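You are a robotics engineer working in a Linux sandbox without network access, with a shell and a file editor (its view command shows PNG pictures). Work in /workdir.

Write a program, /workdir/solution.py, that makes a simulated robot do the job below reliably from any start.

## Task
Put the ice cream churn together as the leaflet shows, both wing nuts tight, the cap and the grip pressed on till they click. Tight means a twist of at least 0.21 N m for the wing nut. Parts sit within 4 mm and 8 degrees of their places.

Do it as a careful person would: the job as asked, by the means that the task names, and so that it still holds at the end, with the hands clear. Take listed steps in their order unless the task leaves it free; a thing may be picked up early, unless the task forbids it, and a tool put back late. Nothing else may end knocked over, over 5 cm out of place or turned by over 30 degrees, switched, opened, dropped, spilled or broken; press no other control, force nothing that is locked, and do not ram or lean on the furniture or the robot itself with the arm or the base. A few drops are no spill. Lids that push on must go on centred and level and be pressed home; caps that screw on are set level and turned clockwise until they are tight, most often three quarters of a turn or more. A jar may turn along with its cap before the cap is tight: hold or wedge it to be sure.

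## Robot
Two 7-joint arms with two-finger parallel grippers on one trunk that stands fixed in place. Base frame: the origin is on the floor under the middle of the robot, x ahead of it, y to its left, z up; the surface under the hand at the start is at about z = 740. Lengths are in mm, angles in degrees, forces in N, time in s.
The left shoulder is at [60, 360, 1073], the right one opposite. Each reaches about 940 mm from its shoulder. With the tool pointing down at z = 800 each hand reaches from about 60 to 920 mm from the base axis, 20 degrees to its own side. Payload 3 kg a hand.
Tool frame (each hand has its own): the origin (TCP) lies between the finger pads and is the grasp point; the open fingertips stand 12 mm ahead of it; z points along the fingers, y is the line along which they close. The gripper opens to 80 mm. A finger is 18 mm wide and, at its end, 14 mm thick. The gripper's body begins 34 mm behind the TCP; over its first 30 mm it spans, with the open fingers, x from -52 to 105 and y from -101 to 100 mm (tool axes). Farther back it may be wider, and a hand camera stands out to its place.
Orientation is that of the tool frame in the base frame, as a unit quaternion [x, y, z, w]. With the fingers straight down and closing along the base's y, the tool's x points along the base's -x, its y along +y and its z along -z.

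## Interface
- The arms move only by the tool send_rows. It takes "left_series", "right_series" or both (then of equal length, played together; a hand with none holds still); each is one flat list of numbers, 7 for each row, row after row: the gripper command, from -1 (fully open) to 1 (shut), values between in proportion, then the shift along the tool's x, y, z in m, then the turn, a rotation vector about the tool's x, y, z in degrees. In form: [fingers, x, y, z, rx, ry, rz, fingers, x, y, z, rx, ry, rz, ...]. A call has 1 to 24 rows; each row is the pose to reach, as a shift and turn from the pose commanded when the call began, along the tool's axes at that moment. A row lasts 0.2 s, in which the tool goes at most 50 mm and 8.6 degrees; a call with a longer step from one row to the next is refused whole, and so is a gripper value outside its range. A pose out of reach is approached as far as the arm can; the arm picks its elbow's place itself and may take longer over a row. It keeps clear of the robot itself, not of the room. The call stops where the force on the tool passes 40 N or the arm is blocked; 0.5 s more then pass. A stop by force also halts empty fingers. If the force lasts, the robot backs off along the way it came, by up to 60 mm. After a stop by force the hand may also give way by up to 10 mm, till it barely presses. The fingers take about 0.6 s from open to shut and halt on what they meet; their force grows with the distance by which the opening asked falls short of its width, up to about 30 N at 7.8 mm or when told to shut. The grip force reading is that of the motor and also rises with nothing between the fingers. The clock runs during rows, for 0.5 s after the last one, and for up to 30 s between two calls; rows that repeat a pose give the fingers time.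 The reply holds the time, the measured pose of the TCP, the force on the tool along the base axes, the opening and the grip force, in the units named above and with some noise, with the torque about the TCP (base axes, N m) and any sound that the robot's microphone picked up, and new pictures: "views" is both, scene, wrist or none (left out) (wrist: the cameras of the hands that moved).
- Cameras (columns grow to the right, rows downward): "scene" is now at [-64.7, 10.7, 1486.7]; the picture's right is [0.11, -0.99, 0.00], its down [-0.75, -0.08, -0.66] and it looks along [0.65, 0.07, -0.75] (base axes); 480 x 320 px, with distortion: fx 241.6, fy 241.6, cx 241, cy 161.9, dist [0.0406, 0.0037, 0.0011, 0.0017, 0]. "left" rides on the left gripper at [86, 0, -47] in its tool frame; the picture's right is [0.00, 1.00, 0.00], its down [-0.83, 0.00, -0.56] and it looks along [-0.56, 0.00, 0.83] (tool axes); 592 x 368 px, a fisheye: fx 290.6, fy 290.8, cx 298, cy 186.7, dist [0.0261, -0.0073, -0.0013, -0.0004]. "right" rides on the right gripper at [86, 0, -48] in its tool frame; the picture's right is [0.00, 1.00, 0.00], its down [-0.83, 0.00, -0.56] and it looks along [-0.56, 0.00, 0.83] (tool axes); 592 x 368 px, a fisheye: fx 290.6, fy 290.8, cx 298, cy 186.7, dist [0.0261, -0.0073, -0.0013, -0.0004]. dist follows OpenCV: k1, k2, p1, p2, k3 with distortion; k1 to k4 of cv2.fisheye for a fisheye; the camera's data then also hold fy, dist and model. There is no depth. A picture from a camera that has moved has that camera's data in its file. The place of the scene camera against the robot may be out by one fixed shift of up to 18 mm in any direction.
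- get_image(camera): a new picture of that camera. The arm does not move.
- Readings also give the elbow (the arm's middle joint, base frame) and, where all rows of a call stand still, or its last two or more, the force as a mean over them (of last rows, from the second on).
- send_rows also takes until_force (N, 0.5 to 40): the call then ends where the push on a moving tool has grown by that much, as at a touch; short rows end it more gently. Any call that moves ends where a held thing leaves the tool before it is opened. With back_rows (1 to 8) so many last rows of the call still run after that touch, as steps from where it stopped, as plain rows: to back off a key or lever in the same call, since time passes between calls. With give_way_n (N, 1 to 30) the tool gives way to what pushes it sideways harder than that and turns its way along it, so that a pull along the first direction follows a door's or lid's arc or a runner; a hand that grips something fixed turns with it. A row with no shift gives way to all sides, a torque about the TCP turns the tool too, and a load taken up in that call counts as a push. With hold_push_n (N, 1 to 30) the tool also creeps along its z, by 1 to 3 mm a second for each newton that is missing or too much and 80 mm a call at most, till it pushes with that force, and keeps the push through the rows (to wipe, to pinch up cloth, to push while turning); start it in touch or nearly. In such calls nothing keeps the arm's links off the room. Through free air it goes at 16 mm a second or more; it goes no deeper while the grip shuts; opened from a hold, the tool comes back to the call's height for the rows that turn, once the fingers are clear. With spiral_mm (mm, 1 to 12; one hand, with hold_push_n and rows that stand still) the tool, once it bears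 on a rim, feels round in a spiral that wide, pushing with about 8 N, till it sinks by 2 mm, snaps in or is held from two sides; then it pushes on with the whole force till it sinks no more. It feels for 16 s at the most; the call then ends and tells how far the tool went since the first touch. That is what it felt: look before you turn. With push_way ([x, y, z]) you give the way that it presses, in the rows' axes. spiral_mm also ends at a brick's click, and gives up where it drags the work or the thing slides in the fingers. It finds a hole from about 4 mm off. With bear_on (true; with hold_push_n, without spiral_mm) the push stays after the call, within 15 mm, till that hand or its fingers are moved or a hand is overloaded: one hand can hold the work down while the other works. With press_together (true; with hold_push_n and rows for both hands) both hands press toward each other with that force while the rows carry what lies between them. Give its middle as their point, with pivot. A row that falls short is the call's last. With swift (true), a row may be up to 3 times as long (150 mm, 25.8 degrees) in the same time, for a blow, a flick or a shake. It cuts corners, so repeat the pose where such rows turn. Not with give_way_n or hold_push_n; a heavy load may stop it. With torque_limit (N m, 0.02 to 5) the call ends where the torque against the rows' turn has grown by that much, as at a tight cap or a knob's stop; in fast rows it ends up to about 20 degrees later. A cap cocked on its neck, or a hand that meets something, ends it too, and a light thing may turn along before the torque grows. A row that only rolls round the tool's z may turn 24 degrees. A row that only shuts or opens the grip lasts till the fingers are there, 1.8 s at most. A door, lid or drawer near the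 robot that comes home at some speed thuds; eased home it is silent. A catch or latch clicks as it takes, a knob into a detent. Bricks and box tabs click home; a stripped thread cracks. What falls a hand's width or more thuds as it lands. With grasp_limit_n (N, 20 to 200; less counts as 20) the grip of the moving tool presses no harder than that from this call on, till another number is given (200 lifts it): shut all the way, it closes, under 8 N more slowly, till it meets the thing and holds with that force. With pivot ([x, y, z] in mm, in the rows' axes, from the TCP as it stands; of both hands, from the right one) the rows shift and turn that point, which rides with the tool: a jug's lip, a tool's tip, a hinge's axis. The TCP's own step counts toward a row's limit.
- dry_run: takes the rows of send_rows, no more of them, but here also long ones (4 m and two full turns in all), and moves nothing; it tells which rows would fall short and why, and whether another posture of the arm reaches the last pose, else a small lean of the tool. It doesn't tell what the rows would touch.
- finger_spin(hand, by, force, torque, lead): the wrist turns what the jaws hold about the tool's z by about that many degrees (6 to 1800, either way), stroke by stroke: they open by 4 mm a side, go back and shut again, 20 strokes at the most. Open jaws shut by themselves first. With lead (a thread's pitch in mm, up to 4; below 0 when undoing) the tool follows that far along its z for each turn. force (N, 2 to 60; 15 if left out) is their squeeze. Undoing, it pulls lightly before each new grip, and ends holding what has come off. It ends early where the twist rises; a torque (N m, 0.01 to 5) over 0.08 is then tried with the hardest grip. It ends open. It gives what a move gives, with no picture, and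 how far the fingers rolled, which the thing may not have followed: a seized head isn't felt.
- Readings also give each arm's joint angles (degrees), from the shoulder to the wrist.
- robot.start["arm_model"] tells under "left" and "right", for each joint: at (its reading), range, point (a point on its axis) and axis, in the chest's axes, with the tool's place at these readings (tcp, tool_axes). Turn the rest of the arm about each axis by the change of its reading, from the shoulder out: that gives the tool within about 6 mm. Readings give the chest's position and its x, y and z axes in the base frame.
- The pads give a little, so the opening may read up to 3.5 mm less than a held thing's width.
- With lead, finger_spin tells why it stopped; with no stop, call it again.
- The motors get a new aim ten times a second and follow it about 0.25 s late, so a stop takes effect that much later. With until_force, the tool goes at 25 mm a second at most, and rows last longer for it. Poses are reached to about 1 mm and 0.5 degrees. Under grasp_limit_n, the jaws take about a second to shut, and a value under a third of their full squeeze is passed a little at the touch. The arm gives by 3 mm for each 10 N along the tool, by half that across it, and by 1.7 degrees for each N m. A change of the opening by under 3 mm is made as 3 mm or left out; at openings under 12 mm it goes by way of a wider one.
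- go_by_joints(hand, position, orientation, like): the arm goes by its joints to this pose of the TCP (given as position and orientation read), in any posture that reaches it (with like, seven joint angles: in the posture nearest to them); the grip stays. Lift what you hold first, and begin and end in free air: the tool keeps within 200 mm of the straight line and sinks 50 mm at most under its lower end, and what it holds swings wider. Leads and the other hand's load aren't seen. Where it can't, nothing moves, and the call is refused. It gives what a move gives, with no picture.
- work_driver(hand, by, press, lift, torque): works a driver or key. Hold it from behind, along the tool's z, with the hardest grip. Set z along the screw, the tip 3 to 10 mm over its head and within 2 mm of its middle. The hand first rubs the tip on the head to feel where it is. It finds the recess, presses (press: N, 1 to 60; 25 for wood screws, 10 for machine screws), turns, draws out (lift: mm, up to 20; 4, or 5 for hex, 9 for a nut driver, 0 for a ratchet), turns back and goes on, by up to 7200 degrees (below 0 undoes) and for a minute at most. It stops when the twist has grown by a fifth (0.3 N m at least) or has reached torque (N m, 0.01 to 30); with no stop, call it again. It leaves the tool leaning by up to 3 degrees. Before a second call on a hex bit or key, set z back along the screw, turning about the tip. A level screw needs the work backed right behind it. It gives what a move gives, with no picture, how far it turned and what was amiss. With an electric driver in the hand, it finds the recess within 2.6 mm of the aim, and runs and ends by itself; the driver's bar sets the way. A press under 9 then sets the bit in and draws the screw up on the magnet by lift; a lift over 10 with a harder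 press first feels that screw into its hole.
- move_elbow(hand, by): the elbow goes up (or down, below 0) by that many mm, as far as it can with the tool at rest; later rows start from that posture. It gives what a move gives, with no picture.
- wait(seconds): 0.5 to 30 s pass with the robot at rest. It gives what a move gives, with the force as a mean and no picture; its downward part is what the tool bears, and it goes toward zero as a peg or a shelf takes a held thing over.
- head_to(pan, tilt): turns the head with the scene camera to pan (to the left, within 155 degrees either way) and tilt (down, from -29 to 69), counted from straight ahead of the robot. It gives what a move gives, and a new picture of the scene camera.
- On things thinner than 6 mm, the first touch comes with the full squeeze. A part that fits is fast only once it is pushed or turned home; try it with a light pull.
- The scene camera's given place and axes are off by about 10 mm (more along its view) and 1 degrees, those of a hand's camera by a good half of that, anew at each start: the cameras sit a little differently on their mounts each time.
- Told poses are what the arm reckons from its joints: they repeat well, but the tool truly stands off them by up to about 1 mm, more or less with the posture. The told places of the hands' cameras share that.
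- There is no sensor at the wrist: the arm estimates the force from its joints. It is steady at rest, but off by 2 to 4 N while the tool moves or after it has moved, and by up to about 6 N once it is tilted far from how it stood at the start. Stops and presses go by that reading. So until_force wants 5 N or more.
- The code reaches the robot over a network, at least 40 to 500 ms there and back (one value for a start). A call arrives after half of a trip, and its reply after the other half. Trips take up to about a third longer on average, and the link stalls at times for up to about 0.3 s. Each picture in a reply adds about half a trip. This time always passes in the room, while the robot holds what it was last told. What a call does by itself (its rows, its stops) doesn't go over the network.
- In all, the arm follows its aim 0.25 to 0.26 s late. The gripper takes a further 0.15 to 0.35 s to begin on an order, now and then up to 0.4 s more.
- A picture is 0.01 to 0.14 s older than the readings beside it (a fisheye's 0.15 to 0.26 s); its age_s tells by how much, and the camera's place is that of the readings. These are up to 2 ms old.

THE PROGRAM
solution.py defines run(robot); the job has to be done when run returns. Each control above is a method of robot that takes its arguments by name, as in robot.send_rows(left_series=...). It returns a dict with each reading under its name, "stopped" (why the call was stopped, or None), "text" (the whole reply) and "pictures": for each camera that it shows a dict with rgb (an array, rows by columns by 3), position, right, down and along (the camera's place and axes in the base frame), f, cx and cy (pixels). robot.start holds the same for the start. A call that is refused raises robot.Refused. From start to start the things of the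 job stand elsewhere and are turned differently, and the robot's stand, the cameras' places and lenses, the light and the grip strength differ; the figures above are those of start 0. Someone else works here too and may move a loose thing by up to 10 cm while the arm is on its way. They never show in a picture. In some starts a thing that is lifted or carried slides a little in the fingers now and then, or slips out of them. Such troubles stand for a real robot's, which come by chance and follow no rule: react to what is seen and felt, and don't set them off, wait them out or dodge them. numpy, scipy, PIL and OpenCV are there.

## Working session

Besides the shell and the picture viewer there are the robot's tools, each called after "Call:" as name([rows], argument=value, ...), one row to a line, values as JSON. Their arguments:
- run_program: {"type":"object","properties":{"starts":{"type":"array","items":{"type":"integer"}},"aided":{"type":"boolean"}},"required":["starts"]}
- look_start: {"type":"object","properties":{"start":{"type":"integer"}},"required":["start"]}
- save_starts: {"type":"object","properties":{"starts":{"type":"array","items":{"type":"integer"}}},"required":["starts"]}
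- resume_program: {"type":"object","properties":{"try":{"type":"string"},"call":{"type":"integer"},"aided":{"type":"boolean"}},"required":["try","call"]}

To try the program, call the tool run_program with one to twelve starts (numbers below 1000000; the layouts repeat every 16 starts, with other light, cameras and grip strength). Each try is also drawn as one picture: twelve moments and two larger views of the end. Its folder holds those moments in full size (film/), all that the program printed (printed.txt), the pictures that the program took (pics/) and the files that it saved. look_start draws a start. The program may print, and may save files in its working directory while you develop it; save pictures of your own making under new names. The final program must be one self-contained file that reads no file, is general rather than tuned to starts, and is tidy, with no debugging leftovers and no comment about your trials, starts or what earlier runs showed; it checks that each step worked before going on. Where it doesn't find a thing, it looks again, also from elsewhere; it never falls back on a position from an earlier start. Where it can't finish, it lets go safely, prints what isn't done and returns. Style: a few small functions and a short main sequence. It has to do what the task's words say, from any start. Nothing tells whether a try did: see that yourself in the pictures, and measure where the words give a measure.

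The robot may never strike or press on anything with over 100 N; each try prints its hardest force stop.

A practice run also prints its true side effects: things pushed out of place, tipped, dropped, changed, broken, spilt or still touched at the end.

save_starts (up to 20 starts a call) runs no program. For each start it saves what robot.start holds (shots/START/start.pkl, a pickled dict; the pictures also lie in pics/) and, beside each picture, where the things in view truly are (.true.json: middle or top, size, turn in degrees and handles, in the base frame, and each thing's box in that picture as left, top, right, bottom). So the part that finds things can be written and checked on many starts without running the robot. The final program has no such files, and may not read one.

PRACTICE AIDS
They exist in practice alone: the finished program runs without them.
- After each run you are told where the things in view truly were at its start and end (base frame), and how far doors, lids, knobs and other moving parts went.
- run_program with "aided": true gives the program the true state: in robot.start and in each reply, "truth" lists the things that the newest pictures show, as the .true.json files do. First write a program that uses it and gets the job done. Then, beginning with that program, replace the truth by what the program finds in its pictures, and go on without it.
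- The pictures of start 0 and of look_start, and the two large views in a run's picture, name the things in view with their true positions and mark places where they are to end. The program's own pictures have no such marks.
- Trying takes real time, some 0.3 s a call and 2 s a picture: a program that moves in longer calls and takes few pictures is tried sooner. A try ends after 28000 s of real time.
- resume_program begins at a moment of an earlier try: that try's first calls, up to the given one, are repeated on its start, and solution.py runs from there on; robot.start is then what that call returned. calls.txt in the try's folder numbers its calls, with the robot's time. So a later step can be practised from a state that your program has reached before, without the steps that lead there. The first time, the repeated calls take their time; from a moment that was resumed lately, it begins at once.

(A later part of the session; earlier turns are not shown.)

```bash
cd /workdir/dev; ls; wc -l src/*.py; cat mk.sh; cat src/a_geometry.py src/b_arm.py
```

```text
dv.py
e1.py
e10.py
e11.py
e12.py
e13.py
e14.py
e15.py
e2.py
e3.py
e4.py
e5.py
e6.py
e7.py
e8.py
e9.py
e_base.py
e_tr.py
e_x.py
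ed.py
lib0.py
m_parts.py
m_tub.py
mk.sh
mounts.pkl
par.sh
rep.py
src
src_v1
sv.py
t1.py
t_cal.py
t_cal2.py
t_d.py
t_find.py
t_ik.py
t_label.py
t_map.py
t_miss.py
t_nut.py
t_ov.py
t_par.py
t_plan.py
t_ref.py
t_ring.py
t_x.py
view.py
vis0.py
z_log.py
z_tr.py
  110 src/a_geometry.py
  146 src/b_arm.py
  192 src/c_shapes.py
  235 src/d_vision.py
  102 src/e_find.py
  168 src/f_bench.py
  180 src/g_plan.py
   80 src/h_look.py
  113 src/i_handle.py
  105 src/j_job.py
  126 src/k_fasten.py
  127 src/l_main.py
 1684 total
#!/bin/bash
cd /workdir/dev; cat src/*.py z_log.py z_tr.py "$@" > ../solution.py; cd /tmp; python3 -c "import sys; sys.path.insert(0,'/workdir'); import solution"; python3 -m pyflakes /workdir/solution.py 2>/dev/null | head
"""Puts the ice cream churn together as its leaflet shows.

Each part is found with the hand cameras, measured by fitting a model of its edges, measured again
in the fingers, and lowered onto a seat that was measured with the same camera.
Lengths are in mm, angles in degrees, forces in N. A pose is a 4 x 4 matrix.
"""
import collections
import heapq
import itertools
import math

import cv2
import numpy as np
from scipy.ndimage import maximum_filter1d
from scipy.spatial.distance import cdist
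from scipy.spatial.transform import Rotation

TABLE = 740.0
UP = np.array([0.0, 0.0, 1.0])
ANY_YAW = range(0, 360, 30)


class Failed(Exception):
    """A step did not work."""


class Dropped(Failed):
    """A part left the fingers."""


# ---------------------------------------------------------------- poses

def pose(x=0.0, y=0.0, z=0.0, yaw=0.0):
    c, s = math.cos(math.radians(yaw)), math.sin(math.radians(yaw))
    return np.array([[c, -s, 0, x], [s, c, 0, y], [0, 0, 1, z], [0, 0, 0, 1.0]])


def turn(vector):
    """A rotation about the origin, from a rotation vector in degrees."""
    T = np.eye(4)
    T[:3, :3] = cv2.Rodrigues(np.radians(np.asarray(vector, float)))[0]
    return T


def turn_of(T):
    return Rotation.from_matrix(T[:3, :3]).as_rotvec(degrees=True)


def inverse(T):
    out = np.eye(4)
    out[:3, :3] = T[:3, :3].T
    out[:3, 3] = -T[:3, :3].T @ T[:3, 3]
    return out


def apply(T, points):
    return np.asarray(points, float) @ T[:3, :3].T + T[:3, 3]


def raised(T, dz):
    return pose(z=dz) @ T


def tool_at(x, y, z, yaw=0.0, pitch=0.0):
    """The tool pointing down. At yaw 0 its camera is on the robot's side; pitch lowers the camera."""
    return pose(x, y, z, yaw) @ turn([0, 180 - pitch, 0])


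def yaw_pitch(T):
    """The yaw and pitch of a tool pose."""
    yaw = math.degrees(math.atan2(-T[0, 1], T[1, 1]))
    return yaw, math.degrees(math.atan2(T[:3, 2] @ heading(yaw), -T[2, 2]))


def heading(yaw):
    return pose(yaw=yaw)[:3, 0]


def bearing(v):
    return math.degrees(math.atan2(v[1], v[0]))


def wrap(angle, period=360.0):
    return (angle + period / 2) % period - period / 2


def lean(T):
    """The angle between a pose's z and the vertical."""
    return math.degrees(math.acos(np.clip(T[2, 2], -1, 1)))


def level(T):
    """A pose set upright."""
    return pose(*T[:3, 3], bearing(T[:3, 0]))


def apart(A, B):
    """The horizontal distance between two poses."""
    return float(np.hypot(*(A[:2, 3] - B[:2, 3])))


def alike(A, B, distance=15, angle=20):
    return apart(A, B) < distance and np.trace(A[:3, :3].T @ B[:3, :3]) > 1 + 2 * math.cos(math.radians(angle))


def tipped(tilt, yaw=0.0):
    """An upright thing turned about its z, and then tipped over about the x axis."""
    return turn([tilt, 0, 0]) @ pose(yaw=yaw)


# ---------------------------------------------------------------- the arms

class Chain:
    """The joints of one arm."""

    def __init__(self, start, side):
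        model = start["arm_model"][side]
        chest = np.array(start["chest position"])
        self.at = np.array(model["at"])
        self.low, self.high = np.array(model["range"]).T
        self.points = np.array(model["point"]) + chest
        self.axes = np.array([a / np.linalg.norm(a) for a in np.array(model["axis"])])
        self.tool = np.eye(4)
        self.tool[:3, :3] = Rotation.from_matrix(np.array(model["tool_axes"]).T).as_matrix()
        self.tool[:3, 3] = np.array(model["tcp"]) + chest
        self.shoulder = self.points[0]
        self.sign = 1 if side == "left" else -1

    def forward(self, q):
        """The tool's pose, and each joint's point and axis."""
        R, t = np.eye(3), np.zeros(3)
        points, axes = np.empty((7, 3)), np.empty((7, 3))
        for i, angle in enumerate(np.radians(q - self.at)):
            points[i], axes[i] = R @ self.points[i] + t, R @ self.axes[i]
            R = R @ cv2.Rodrigues(self.axes[i] * angle)[0]
            t = points[i] - R @ self.points[i]
        T = np.eye(4)
        T[:3, :3], T[:3, 3] = R, t
        return T @ self.tool, points, axes

    def twist(self, T):
        """The tool's yaw against the arm's plane, counted the way the last joint can get there."""
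        yaw = self.sign * (yaw_pitch(T)[0] - bearing(T[:3, 3] - self.shoulder))
        return wrap(yaw + 45) - 45

    def yaw(self, T):
        return self.sign * self.twist(T) + bearing(T[:3, 3] - self.shoulder)

    def solve(self, T):
        """Joint angles with the elbow up for a tool pose, or None."""
        azimuth = bearing(T[:3, 3] - self.shoulder)
        q = np.array([-self.sign * azimuth, 25, 0, 110, 0, 45, self.twist(T)])
        middle, half = (self.high + self.low) / 2, (self.high - self.low) / 2
        for _ in range(30):
            now, points, axes = self.forward(q)
            error = np.r_[(T[:3, 3] - now[:3, 3]) / 300, cv2.Rodrigues(T[:3, :3] @ now[:3, :3].T)[0].ravel()]
            size = np.linalg.norm(error)
            if size < 0.003:
                return q
            J = np.r_[np.cross(axes, now[:3, 3] - points).T / 300, axes.T]
            ease = np.maximum(1 - ((q - middle) / half) ** 6, 0.02) * [1, 1, 0.3, 1, 1, 1, 1]
            step = ease * (J.T @ np.linalg.solve((J * ease) @ J.T + 1e-3 * np.eye(6), error * min(1, 0.4 / size)))
            q = np.clip(q + np.degrees(step), self.low, self.high)
        return None

    def slack(self, q):
        """How many degrees the posture keeps from a joint's end, a stretched elbow and a stretched wrist."""
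        return float(min((q - self.low).min(), (self.high - q).min(), q[3] - 30, q[5] - 14))

    def balls(self, q):
        """Centres of balls, 52 mm in radius, that cover the wrist and the forearm."""
        T, points, axes = self.forward(q)
        fore = points[4] + np.linspace(0, 0.7, 5)[:, None] * (points[3] - points[4])
        return np.r_[fore, [points[4] + s * 40 * axes[5] for s in (-1, 1)], apply(T, [[0, 0, -165], [0, 0, -230]])]


class Hand:
    """One arm with its gripper and camera."""

    def __init__(self, robot, side):
        self.robot, self.side = robot, side
        self.chain = Chain(robot.start, side)
        self.mount, self.table_tint = np.zeros(6), None
        self.load, self.grasp, self.held_width = None, None, 0.0
        self.read(robot.start)
        self.fingers = float(np.clip(1 - self.width / 40, -1, 1))

    def read(self, reply):
        self.reply = reply
        self.pose = np.eye(4)
        self.pose[:3, :3] = Rotation.from_quat(reply[self.side + "_orientation"]).as_matrix()
        self.pose[:3, 3] = reply[self.side + "_position"]
        self.force = np.array(reply[self.side + "_contact_force"], float)
        self.width = reply[self.side + "_grip_width"]
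        self.joints = np.array(reply[self.side + "_joint angles"], float)
        self.torque = np.array(reply[self.side + "_torque"], float)
        if self.load and ("left the tool" in (reply["stopped"] or "") or self.width < max(self.held_width - 6, 1)):
            part, self.load = self.load, None
            part.pose, part.rests, part.tumbles = None, part.rests + part.tumbles, []
            raise Dropped(f"the {part.name} slipped out of the fingers")
        if self.load:
            self.load.pose = self.pose @ self.grasp
        return reply

    def hold(self, part, grasp):
        """Notes what is in the fingers, and its pose in the tool frame."""
        self.load, self.grasp, self.held_width = part, grasp, self.width
        if part:
            part.pose = self.pose @ grasp

    def series(self, poses):
        rows = []
        for T in poses:
            step = inverse(self.pose) @ T
            rows += [self.fingers, *(step[:3, 3] / 1000), *turn_of(step)]
        return {self.side + "_series": [float(v) for v in rows]}

    def send(self, poses, **options):
        """One call with a row for each pose. Returns why it stopped, or None."""
        return self.read(self.robot.send_rows(**self.series(poses), **options))["stopped"]

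    def follow(self, waypoints, step=40.0, angle=7.5, **options):
        """Goes through the waypoints in straight lines. Returns why it stopped, or None."""
        while waypoints:
            rows = []
            for A, B in zip([self.pose] + waypoints[:-1], waypoints):
                shift, rotation = B[:3, 3] - A[:3, 3], turn_of(inverse(A) @ B)
                n = math.ceil(max(np.linalg.norm(shift) / step, np.linalg.norm(rotation) / angle, 0.1) - 0.01)
                rows += [pose(*(shift * k / n)) @ A @ turn(rotation * k / n) for k in range(1, n + 1)]
            count = min(24, int(170 / angle))
            stopped = self.send(rows[:count], **options)
            if stopped:
                return stopped
            waypoints = rows[count:]
        return None

    def move(self, T, **options):
        return self.follow([T], **options)

    def unwind(self, T):
        """Goes to a pose by the joints, into the plain posture with the elbow up."""
        self.read(self.robot.go_by_joints(hand=self.side, position=T[:3, 3].tolist(), like=self.chain.solve(T).tolist(),
                                          orientation=Rotation.from_matrix(T[:3, :3]).as_quat().tolist()))

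    def open(self, width=80.0):
        self.fingers = 1 - width / 40
        self.send([self.pose])

    def shut(self):
        self.open(0.0)

    def look(self):
        self.send([self.pose], views="wrist")
        return View(self.reply["pictures"][self.side], self)
```

```bash
cd /workdir/dev; cat src/c_shapes.py src/d_vision.py
```

```text
# ---------------------------------------------------------------- models of the parts

def stencil(loops):
    """A test for whether 2D points lie well inside an outline; further loops are holes in it."""
    low = np.min(loops[0], axis=0) - 1
    size = np.ceil((np.max(loops[0], axis=0) + 1 - low) * 5).astype(int)
    mask = np.zeros(size[::-1], np.uint8)
    cv2.fillPoly(mask, [np.round((np.array(loop) - low) * 5).astype(np.int32) for loop in loops], 1)
    mask = cv2.erode(mask, np.ones((5, 5), np.uint8)).astype(bool)

    def inside(u, v):
        i = np.clip((u - low[0]) * 5 + 0.5, 0, size[0] - 1).astype(int)
        return mask[np.clip((v - low[1]) * 5 + 0.5, 0, size[1] - 1).astype(int), i]
    return inside


def spread(a, b, step):
    n = max(1, round(np.linalg.norm(np.subtract(b, a)) / step))
    return a + ((np.arange(n) + 0.5) / n)[:, None] * np.subtract(b, a)


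def edge(a, b, normal1, normal2, step):
    """Rows of point, tangent and the normals of both faces along a straight edge."""
    tangent = np.subtract(b, a) / np.linalg.norm(np.subtract(b, a))
    return [[p, tangent, normal1, normal2] for p in spread(a, b, step)]


def lathe(outline, step, x=0.0):
    """A turned solid; the outline of (radius, height) corners runs anticlockwise."""
    corners = np.array([[r, 0, z] for r, z in outline], float)
    runs = np.roll(corners, -1, axis=0) - corners
    normals = np.c_[runs[:, 2], runs[:, 1], -runs[:, 0]] / np.linalg.norm(runs, axis=1)[:, None]
    rows = []
    for i, corner in enumerate(corners):
        ring = np.array([corner, [0, 1, 0], normals[i - 1], normals[i]])
        count = max(12, round(2 * math.pi * corner[0] / step)) if corner[0] > 0 else 0
        rows += [apply(pose(yaw=360 * k / count), ring) for k in range(count)]
        if normals[i][0] > 0.3:
            sides = [apply(pose(yaw=a), normals[i]) for a in (-5, 5)]
            seam = np.array(edge(corner, corner + runs[i], *sides, step))
            rows += [row for a in range(0, 360, 10) for row in apply(pose(yaw=a), seam)]
    rows = np.array(rows)
    rows[:, 0, 0] += x
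    flat = stencil([outline + [(-r, z) for r, z in outline[::-1]]] if outline[0][0] == 0 else [outline])
    return rows, lambda p: flat(np.hypot(p[..., 0] - x, p[..., 1]), p[..., 2])


def prism(loops, bottom, top, step, frame=np.eye(4)):
    """An extruded solid; the first loop runs anticlockwise, and so do the holes that follow it."""
    rows = []
    for k, loop in enumerate(loops):
        corners = np.c_[loop, np.zeros(len(loop))]
        runs = np.roll(corners, -1, axis=0) - corners
        normals = np.cross(runs, UP) / np.linalg.norm(runs, axis=1)[:, None] * (-1 if k else 1)
        for i, corner in enumerate(corners):
            for z, face in ((bottom, -UP), (top, UP)):
                rows += edge(corner + z * UP, corner + runs[i] + z * UP, normals[i], face, step)
            rows += edge(corner + bottom * UP, corner + top * UP, normals[i - 1], normals[i], step)
    rows = np.array(rows) @ frame[:3, :3].T
    rows[:, 0] += frame[:3, 3]
    flat, back = stencil(loops), inverse(frame)

    def inside(points):
        p = apply(back, points)
        return flat(p[..., 0], p[..., 1]) & (p[..., 2] > bottom + 0.3) & (p[..., 2] < top - 0.3)
    return rows, inside


def disc(radius, x=0.0, count=24):
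    return [(x + radius * math.cos(a), radius * math.sin(a)) for a in np.arange(count) * 2 * math.pi / count]


def oblong(x0, x1, half):
    return [(x0, -half), (x1, -half), (x1, half), (x0, half)]


def pin(radius, bottom, top, x=0.0):
    return lathe([(0, bottom), (radius, bottom), (radius, top - 0.8), (radius - 0.8, top), (0, top)], 1.5, x)


class Shape:
    """A rigid part: the edges that a camera can see, and the room that it takes.

    It looks the same after a turn by period (0 if it is round). Its colour shows at its spots.
    """

    def __init__(self, *solids, colour=None, period=0, spots=None):
        self.colour, self.period = colour, period
        self.tests = [inside for _, inside in solids]
        self.pieces = [rows[:, 0] for rows, _ in solids]
        self.points, self.tangents, *self.normals = np.concatenate([rows for rows, _ in solids]).swapaxes(0, 1)
        self.crease = (self.normals[0] * self.normals[1]).sum(1) < 0.75
        self.low, self.high = self.points.min(0), self.points.max(0)
        self.middle = (self.low + self.high) / 2
        self.radius = float(np.linalg.norm(self.points - self.middle, axis=1).max())
        cloud = np.random.default_rng(0).uniform(self.low, self.high, (20000, 3))
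        cloud = cloud[self.inside(cloud)]
        self.spots = cloud[:80] if spots is None else np.array(spots)
        points = np.r_[self.points, cloud]
        self.bulk = points[np.unique(np.round(points / 6), axis=0, return_index=True)[1]]

    def inside(self, points):
        return np.any([test(points) for test in self.tests], axis=0)

    def aligned(self, T, like):
        """The pose that looks just as T does and is turned the least from another."""
        R = T[:3, :3].T @ like[:3, :3]
        angle = bearing([R[0, 0] + R[1, 1], R[1, 0] - R[0, 1]])
        return T @ pose(yaw=angle - (wrap(angle, self.period) if self.period else 0))

    def hides(self, T, points, eye):
        """Which points the part, standing at T, hides from the eye."""
        start = apply(inverse(T), points)
        way = apply(inverse(T), eye) - start
        way /= np.linalg.norm(way, axis=1)[:, None]
        with np.errstate(divide="ignore", invalid="ignore"):
            ends = np.sort([(self.low - start) / way, (self.high - start) / way], axis=0)
        near, far = np.maximum(ends[0].max(1), 0.5), ends[1].min(1)
        hidden = far > near
        depth = near[hidden, None] + (far - near)[hidden, None] * np.linspace(0, 1, 36) ** 1.5
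        hidden[hidden] = self.inside(start[hidden, None] + depth[..., None] * way[hidden, None]).any(1)
        return hidden

    def edges(self, T, eye, others=()):
        """The points and tangents of the edges in sight, and which of them are outlines."""
        to_eye = apply(inverse(T), eye) - self.points
        first, second = ((n * to_eye).sum(1) > 0 for n in self.normals)
        outline = first != second
        keep = np.flatnonzero(outline | (self.crease & first))
        for shape, at in [(self, T), *others]:
            keep = keep[~shape.hides(at, apply(T, self.points[keep]), eye)]
        return apply(T, self.points[keep]), self.tangents[keep] @ T[:3, :3].T, outline[keep]


class Group:
    """Shapes that move as one with the first of them."""

    def __init__(self, placed):
        first, T = placed[0]
        self.middle, self.aligned = first.middle, first.aligned
        self.members = [(shape, inverse(T) @ at) for shape, at in placed]

    def edges(self, T, eye, others=()):
        placed = [(shape, T @ at) for shape, at in self.members]
        found = [shape.edges(at, eye, [*others, *placed[:i], *placed[i + 1:]]) for i, (shape, at) in enumerate(placed)]
        return [np.concatenate(column) for column in zip(*found)]


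# A colour is a range of hue, of saturation and of brightness, all measured against the table's.
OAK = ((-57, -29), (0.28, 9), (-9, 9))
BEECH = ((-50, -24), (0.15, 0.55), (-9, 9))
BRASS = ((-78, -53), (0.25, 9), (-9, 9))
RED = ((-10, 26), (0.25, 9), (-9, 9))
BLUE = ((105, 165), (0.2, 9), (-9, 9))
STEEL = ((42, 82), (0.11, 0.35), (-9, 0.1))
CREAM = ((15, 75), (0.06, 0.25), (-0.5, 9))
WHITE = ((25, 80), (0.08, 0.3), (0.0, 9))
BLACK = ((-180, 180), (0, 0.35), (-9, -0.5))

STUD = 95.0
CRANK_PIN = 58.0
WING = [(5.5, 2), (12.9, 5.1), (16.4, 14.2), (14.7, 19.5), (9.4, 20), (4.5, 9.8)]
PADDLE = [oblong(4, 35, 38), [(5.6, -30), (28.4, -30), (28.4, -4), (5.6, -4)], [(5.6, 4), (28.4, 4), (28.4, 30), (5.6, 30)]]
BAR = [(112, -11), (112, 11), (20, 22), (-20, 22), (-112, 11), (-112, -11), (-20, -22), (20, -22)]
ARM = [(10, 8.9), (10, -8.9)] + [(60.3 + y, -x) for x, y in disc(8.9, count=12)[:7]]

TUB = Shape(
    lathe([(0, 0), (72, 0), (82, 124.5), (73, 124.5), (63.7, 14), (0, 14)], 7),
    lathe([(43, 13), (47.2, 13), (47.2, 24.5), (43, 24.5)], 7),
    *(prism([oblong(80.2, 108, 12)], 135.5, 138.7, 4, pose(yaw=yaw)) for yaw in (0, 180)),
    *(pin(3, 138, 164, x) for x in (-STUD, STUD)),
    colour=OAK, period=180, spots=[(x, y, 124) for r in (40, 75) for x, y in disc(r)])
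CAN = Shape(lathe([(0, 0), (40, 0), (40, 105), (37, 105), (37, 4), (0, 4)], 5),
            colour=STEEL, spots=[(x, y, 104) for r in (15, 33) for x, y in disc(r)])
DASHER = Shape(
    lathe([(0, 0), (6, 0), (6, 141), (0, 141)], 4), prism([oblong(-3.9, 3.9, 3.9)], 140, 160, 2), pin(3, 159, 168),
    *(prism(PADDLE, -2, 2, 5, pose(z=38, yaw=yaw) @ turn([90, 0, 0])) for yaw in (0, 90, 180, 270)),
    colour=CREAM, period=90,
    spots=[r * heading(yaw) + z * UP for yaw in (0, 90, 180, 270) for r in (11, 18, 25, 32) for z in (4, 38, 72)])
LID = Shape(lathe([(6.2, 0), (36, 0), (36, 6), (43, 6), (43, 10), (13, 10), (13, 24), (6.2, 24)], 3), colour=BLUE)
YOKE = Shape(prism([BAR, disc(10.5), disc(3.6, STUD, 12), disc(3.6, -STUD, 12)], 0, 12, 4), colour=RED, period=180)
NUT = Shape(lathe([(3.3, 0), (7.9, 0), (6.1, 13), (3.3, 13)], 1.5),
            *(prism([WING], -1.6, 1.6, 1.5, pose(yaw=yaw) @ turn([90, 0, 0])) for yaw in (0, 180)),
            colour=BRASS, period=180)
BUSH = Shape(lathe([(6.2, 0), (10, 0), (10, 12), (16, 12), (16, 20), (6.2, 20)], 2),
             colour=WHITE, spots=[(x, y, 20) for r in (9, 14) for x, y in disc(r)])
CRANK = Shape(prism([disc(12.9, count=36), oblong(-4.2, 4.2, 4.2)], 0, 18, 2), prism([ARM], 0, 8, 3),
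              pin(4, 7, 38, CRANK_PIN), colour=RED, period=360)
CAP = Shape(lathe([(0, 0), (10, 0), (10, 13), (6, 17), (0, 17)], 1.5), colour=BLACK)
GRIP = Shape(lathe([(4.5, 0), (8.9, 0), (12.5, 12), (12.5, 36.4), (10, 40), (0.1, 40), (0.1, 31), (4.5, 31)], 2), colour=BEECH)


# ---------------------------------------------------------------- measuring in pictures

FINGER = [[(x, y, z) for x in (-9, 9) for y in (0, 14) for z in (-6, 12)],
          [(x, y, z) for x in (-10, 10) for y, z in ((8, -6), (15, -6), (14, -40), (28, -40), (27, -24))]]
FINE = (5, 3, 2, 1.5, 1.5)


class View:
    """A picture from a hand's fisheye camera, with the hand's state at that moment."""

    def __init__(self, picture, hand):
        self.hand, self.tool, self.width = hand, hand.pose, hand.width
        self.load = [(hand.load.shape, hand.load.pose)] if hand.load else []
        self.rgb = picture["rgb"]
        self.image = cv2.GaussianBlur(np.sqrt(self.rgb.astype(np.float32) + 8) * 16, (0, 0), 0.6)
        self.told = np.eye(4)
        axes = np.array([picture["right"], picture["down"], picture["along"]]).T
        self.told[:3, :3], self.told[:3, 3] = Rotation.from_matrix(axes).as_matrix(), picture["position"]
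        self.focal = np.array([picture["f"], picture["fy"]])
        self.centre = np.array([picture["cx"], picture["cy"]])
        self.lens = np.r_[picture["dist"][::-1], 1]
        self.cache = {}

    def cached(self, name, make):
        key = (name, self.hand.mount.tobytes() if name in ("camera", "open") else None)
        if key not in self.cache:
            self.cache[key] = make()
        return self.cache[key]

    @property
    def camera(self):
        mount = self.hand.mount
        return self.cached("camera", lambda: self.told @ pose(*mount[:3]) @ turn(mount[3:]))

    @property
    def eye(self):
        return self.camera[:3, 3]

    def project(self, points):
        p = (points - self.eye) @ self.camera[:3, :3]
        r = np.hypot(p[..., 0], p[..., 1]) + 1e-9
        angle = np.arctan2(r, p[..., 2])
        return p[..., :2] * (angle * np.polyval(self.lens, angle ** 2) / r)[..., None] * self.focal + self.centre

    def shift(self, points):
        """How the points' pixels change with a shift along each base axis."""
        pixels = self.project(points + 0.1 * np.eye(4, 3)[:, None])
        return (pixels[:3] - pixels[3]).transpose(1, 2, 0) / 0.1

    def on_level(self, pixels, z):
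        """Where the rays through the pixels meet a level plane."""
        m = (np.asarray(pixels, float) - self.centre) / self.focal
        angle = bent = np.hypot(m[..., 0], m[..., 1]) + 1e-9
        for _ in range(5):
            angle = bent / np.polyval(self.lens, angle ** 2)
        rays = np.concatenate([m * (np.sin(angle) / bent)[..., None], np.cos(angle)[..., None]], -1)
        rays = rays @ self.camera[:3, :3].T
        return self.eye + rays * ((z - self.eye[2]) / np.minimum(rays[..., 2], -0.05))[..., None]

    def open_mask(self):
        """The pixels that are neither at the border nor behind a finger."""
        rows, columns = np.indices(self.rgb.shape[:2])
        mask = (np.hypot(columns - self.centre[0], rows - self.centre[1]) < 1.07 * self.focal[0]).astype(np.uint8)
        for piece, side in itertools.product(FINGER, (-1, 1)):
            corners = (np.array(piece) + [0, self.width / 2, 0]) * [1, side, 1]
            cv2.fillConvexPoly(mask, cv2.convexHull(self.project(apply(self.tool, corners)).astype(np.int32)), 0)
        return cv2.erode(mask, np.ones((7, 7), np.uint8), borderValue=0)

    def shows(self, pixels):
        return pick(self.cached("open", self.open_mask), pixels, cv2.INTER_NEAREST) > 0

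    def tint(self):
        """Each pixel's red and blue against its green, as one complex number, and its brightness."""
        logs = np.log(cv2.GaussianBlur(self.rgb.astype(np.float32), (0, 0), 0.8) + 6)
        return logs[..., 0] - logs[..., 1] + 1j * (logs[..., 2] - logs[..., 1]), logs.mean(2)

    def colours(self):
        """Hue, saturation and brightness against the table's."""
        tint, light = self.tint()
        if self.hand.table_tint is None:
            shown = tint[self.open_mask() > 0]
            self.hand.table_tint = complex(np.median(shown.real), np.median(shown.imag))
        tint -= self.hand.table_tint
        table = (abs(tint) < 0.05).astype(np.float32) + 1e-4
        around = cv2.blur(light * table, (81, 81)) / cv2.blur(table, (81, 81))
        return np.dstack([np.angle(tint, deg=True), abs(tint), light - around]).astype(np.float32)

    def painted(self, colour):
        """1 at the pixels of a colour, 0 elsewhere."""
        low, high = np.array(colour, float).T
        return self.cached(colour, lambda: cv2.inRange(self.cached("colours", self.colours), low, high) / np.float32(255))

    def outline(self, shape, T):
        """0 at the pixels that a thing covers, 1 elsewhere."""
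        mask = np.ones(self.rgb.shape[:2], np.uint8)
        for piece in shape.pieces:
            hull = cv2.convexHull(np.round(self.project(apply(T, piece))).astype(np.int32))
            cv2.polylines(cv2.fillConvexPoly(mask, hull, 0), [hull], True, 0, 3)
        return mask

    def uncovered(self, others):
        """1 at the pixels in sight that none of these things covers, 0 elsewhere."""
        masks = [self.cached(T.tobytes(), lambda: self.outline(shape, T)) for shape, T in [*others, *self.load]]
        return np.min([self.cached("open", self.open_mask), *masks], axis=0)

    def slopes(self):
        dx, dy = (cv2.Sobel(self.image, cv2.CV_32F, *order, scale=0.125) for order in ((1, 0), (0, 1)))
        return np.dstack([(dx * dx).sum(2), (dx * dy).sum(2), (dy * dy).sum(2)])

    def edges(self, shape, T, others=()):
        """A model's visible edges: points, pixels, normals in the picture, and the pixels' change with a shift."""
        points, tangents, outline = shape.edges(T, self.eye, [*others, *(o for o in self.load if o[0] is not shape)])
        pixels = self.project(points)
        keep = self.shows(pixels)
        points, tangents, outline, pixels = points[keep], tangents[keep], outline[keep], pixels[keep]
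        shift = self.shift(points)
        along = np.einsum("nij,nj->ni", shift, tangents)
        normals = along[:, ::-1] * [-1, 1] / (np.linalg.norm(along, axis=1)[:, None] + 1e-9)
        return points, pixels, normals, shift, np.where(outline, 1.0, 0.4)

    def support(self, pixels, normals):
        """From 0 to 1, how clearly the picture has an edge with these normals at these pixels."""
        xx, xy, yy = np.moveaxis(pick(self.cached("slopes", self.slopes), pixels), -1, 0)
        across = xx * normals[..., 0] ** 2 + 2 * xy * normals[..., 0] * normals[..., 1] + yy * normals[..., 1] ** 2
        slope = np.sqrt(np.maximum(across - 3 * (xx + yy - across), 0))
        return slope * slope / (slope * slope + 4 * slope + 30)

    def nearest_edges(self, pixels, normals, reach):
        """How far along its normal each pixel is from an edge in the picture, and how clear that edge is."""
        steps = np.arange(-reach - 1, reach + 1.01, 0.25)
        lines = pixels[:, None] + steps[:, None] * normals[:, None]
        aside = normals[:, None, ::-1] * [-1, 1]
        profile = sum(pick(self.image, lines + k * aside, cv2.INTER_CUBIC) for k in (-0.8, 0, 0.8)) / 3
        slope = np.linalg.norm(profile[:, 4:] - profile[:, :-4], axis=2)
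        before, here, after, steps = slope[:, :-2], slope[:, 1:-1], slope[:, 2:], steps[3:-3]
        merit = ((here >= before) & (here > after)) * np.sqrt(here) * np.exp(-(steps / reach) ** 2)
        best = (np.arange(len(pixels)), merit.argmax(1))
        bend = np.minimum(before[best] - 2 * here[best] + after[best], -1e-6)
        offset = steps[best[1]] + np.clip(0.125 * (before[best] - after[best]) / bend, -0.2, 0.2)
        return offset, (merit[best] > 0) * np.clip((here[best] - 2.5) / 8, 0, 1)


def pick(image, pixels, way=cv2.INTER_LINEAR):
    """An image's values at an array of pixels."""
    if pixels.size == 0:
        return np.zeros(pixels.shape[:-1] + image.shape[2:], image.dtype)
    grid = pixels.astype(np.float32).reshape(-1, *pixels.shape[-2:])
    return cv2.remap(image, grid, None, way).reshape(pixels.shape[:-1] + image.shape[2:])


def about(point, T):
    """The motion T with its rotation taken about a point."""
    return pose(*point) @ T @ pose(*-np.asarray(point))


def slide(poses, span, steps, score):
    """Slides each pose over the level to where it scores best. Returns them, the best first."""
    line = np.linspace(-span, span, 2 * steps + 1)
    shifts = np.array([(x, y, 0) for x in line for y in line])
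    scores = [score(T, shifts) for T in poses]
    return [pose(*shifts[scores[i].argmax()]) @ poses[i] for i in np.argsort(-np.max(scores, axis=1))]


def match_colour(shape, poses, views, span, steps=8):
    def score(T, shifts):
        spots = apply(T, shape.spots) + shifts[:, None]
        return sum(pick(view.painted(shape.colour), view.project(spots)).mean(1) for view in views)
    return slide(poses, span, steps, score)


def match_edges(shape, poses, views, span, others=(), steps=8):
    def score(T, shifts):
        total, count = np.zeros(len(shifts)), 10.0
        for view in views:
            _, pixels, normals, shift, weight = view.edges(shape, T, others)
            total += view.support(pixels + (shift @ shifts.T).transpose(2, 0, 1), normals) @ weight
            count += weight.sum()
        return total / count
    return slide(poses, span, steps, score)


def fit(shape, T, views, doubt, others=(), reaches=(3, 2, 1.5, 1.5), frame=np.eye(4), mount_doubt=None):
    """Fits a model's pose to the edges in the pictures. Returns it with the share of edges that agree.

    doubt is how far the pose may be off: a shift along and a turn about the axes of frame. With
    mount_doubt the camera's place on its hand is fitted too.
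    """
    doubt = np.r_[doubt, np.zeros(6) if mount_doubt is None else mount_doubt] + 1e-4
    total, agreed, R = np.zeros(12), 0.0, frame[:3, :3]
    for reach in reaches:
        middle, rows = apply(T, shape.middle), []
        for view in views:
            points, pixels, normals, shift, weight = view.edges(shape, T, others)
            offset, clear = view.nearest_edges(pixels, normals, reach)
            along, axes = np.einsum("ni,nij->nj", normals, shift), view.camera[:3, :3]
            rows.append(np.c_[along @ R, np.radians(np.cross(points - middle, along)) @ R, -along @ axes,
                              -np.radians(np.cross(points - view.eye, along)) @ axes, offset, clear, weight])
        rows = np.concatenate(rows)
        J, (offset, clear, weight) = rows[:, :12], rows[:, 12:].T
        step = np.zeros(12)
        for _ in range(8):
            trust = 4 * clear * weight / (1 + ((offset - J @ step) / (0.4 * reach)) ** 2) ** 2
            step = np.linalg.solve((J.T * trust) @ J + np.diag(doubt ** -2), (J.T * trust) @ offset - total / doubt ** 2)
        total += step
        T = pose(*R @ step[:3]) @ about(middle, turn(R @ step[3:6])) @ T
        if mount_doubt is not None:
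            views[0].hand.mount = views[0].hand.mount + step[6:]
        agreed = float((clear * weight)[abs(offset - J @ step) < 0.7].sum() / (weight.sum() + 5))
    return T, agreed


def snap(shape, T, views, doubt, others=(), frame=np.eye(4)):
    """The better of two fits: to the nearest edges, and to the strong ones farther off."""
    fits = [fit(shape, T, views, doubt, others, reaches, frame) for reaches in ((3, 2, 1.5, 1.5), (14, 10, 7, 4, 3, 2, 1.5))]
    T_fit, agreed = fits[fits[1][1] > fits[0][1] + 0.02]
    return shape.aligned(T_fit, T), agreed


def agreement(shape, T, views, others=()):
    """The share of a model's edges that the pictures show where it stands."""
    return fit(shape, T, views, [0.3] * 3 + [0] * 3, others, reaches=(1.5,))[1]


def calibrate(T, views):
    """Finds where a camera sits on its hand from pictures of the tub. Returns the tub's pose and the fit's merit."""
    hand, rows, places = views[0].hand, [np.c_[np.zeros((3, 2)), np.eye(3) / 30]], [np.zeros(3)]
    for view in views:
        seen = match_edges(TUB, [raised(T, dz) for dz in range(-20, 21, 4)], [view], 24, steps=14)[0]
        seen, _ = fit(TUB, seen, [view], [3, 3, 3, 0.5, 0.5, 3])
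        rows.append(np.c_[np.eye(3)[:, :2], -view.camera[:3, :3]])
        places.append(seen[:3, 3] - TABLE * UP)
    x, y, *shift = np.linalg.lstsq(np.concatenate(rows), np.concatenate(places), rcond=None)[0]
    hand.mount = hand.mount + np.r_[shift, 0, 0, 0]
    T = match_edges(TUB, [pose(x, y, TABLE, yaw) for yaw in range(0, 180, 2)], views[:3], 2, steps=1)[0]
    return fit(TUB, T, views, [3, 3, 0, 0, 0, 2], reaches=(4, 3, 3, 2, 2, 1.5, 1.5), mount_doubt=[3] * 3 + [0.8] * 3)
```

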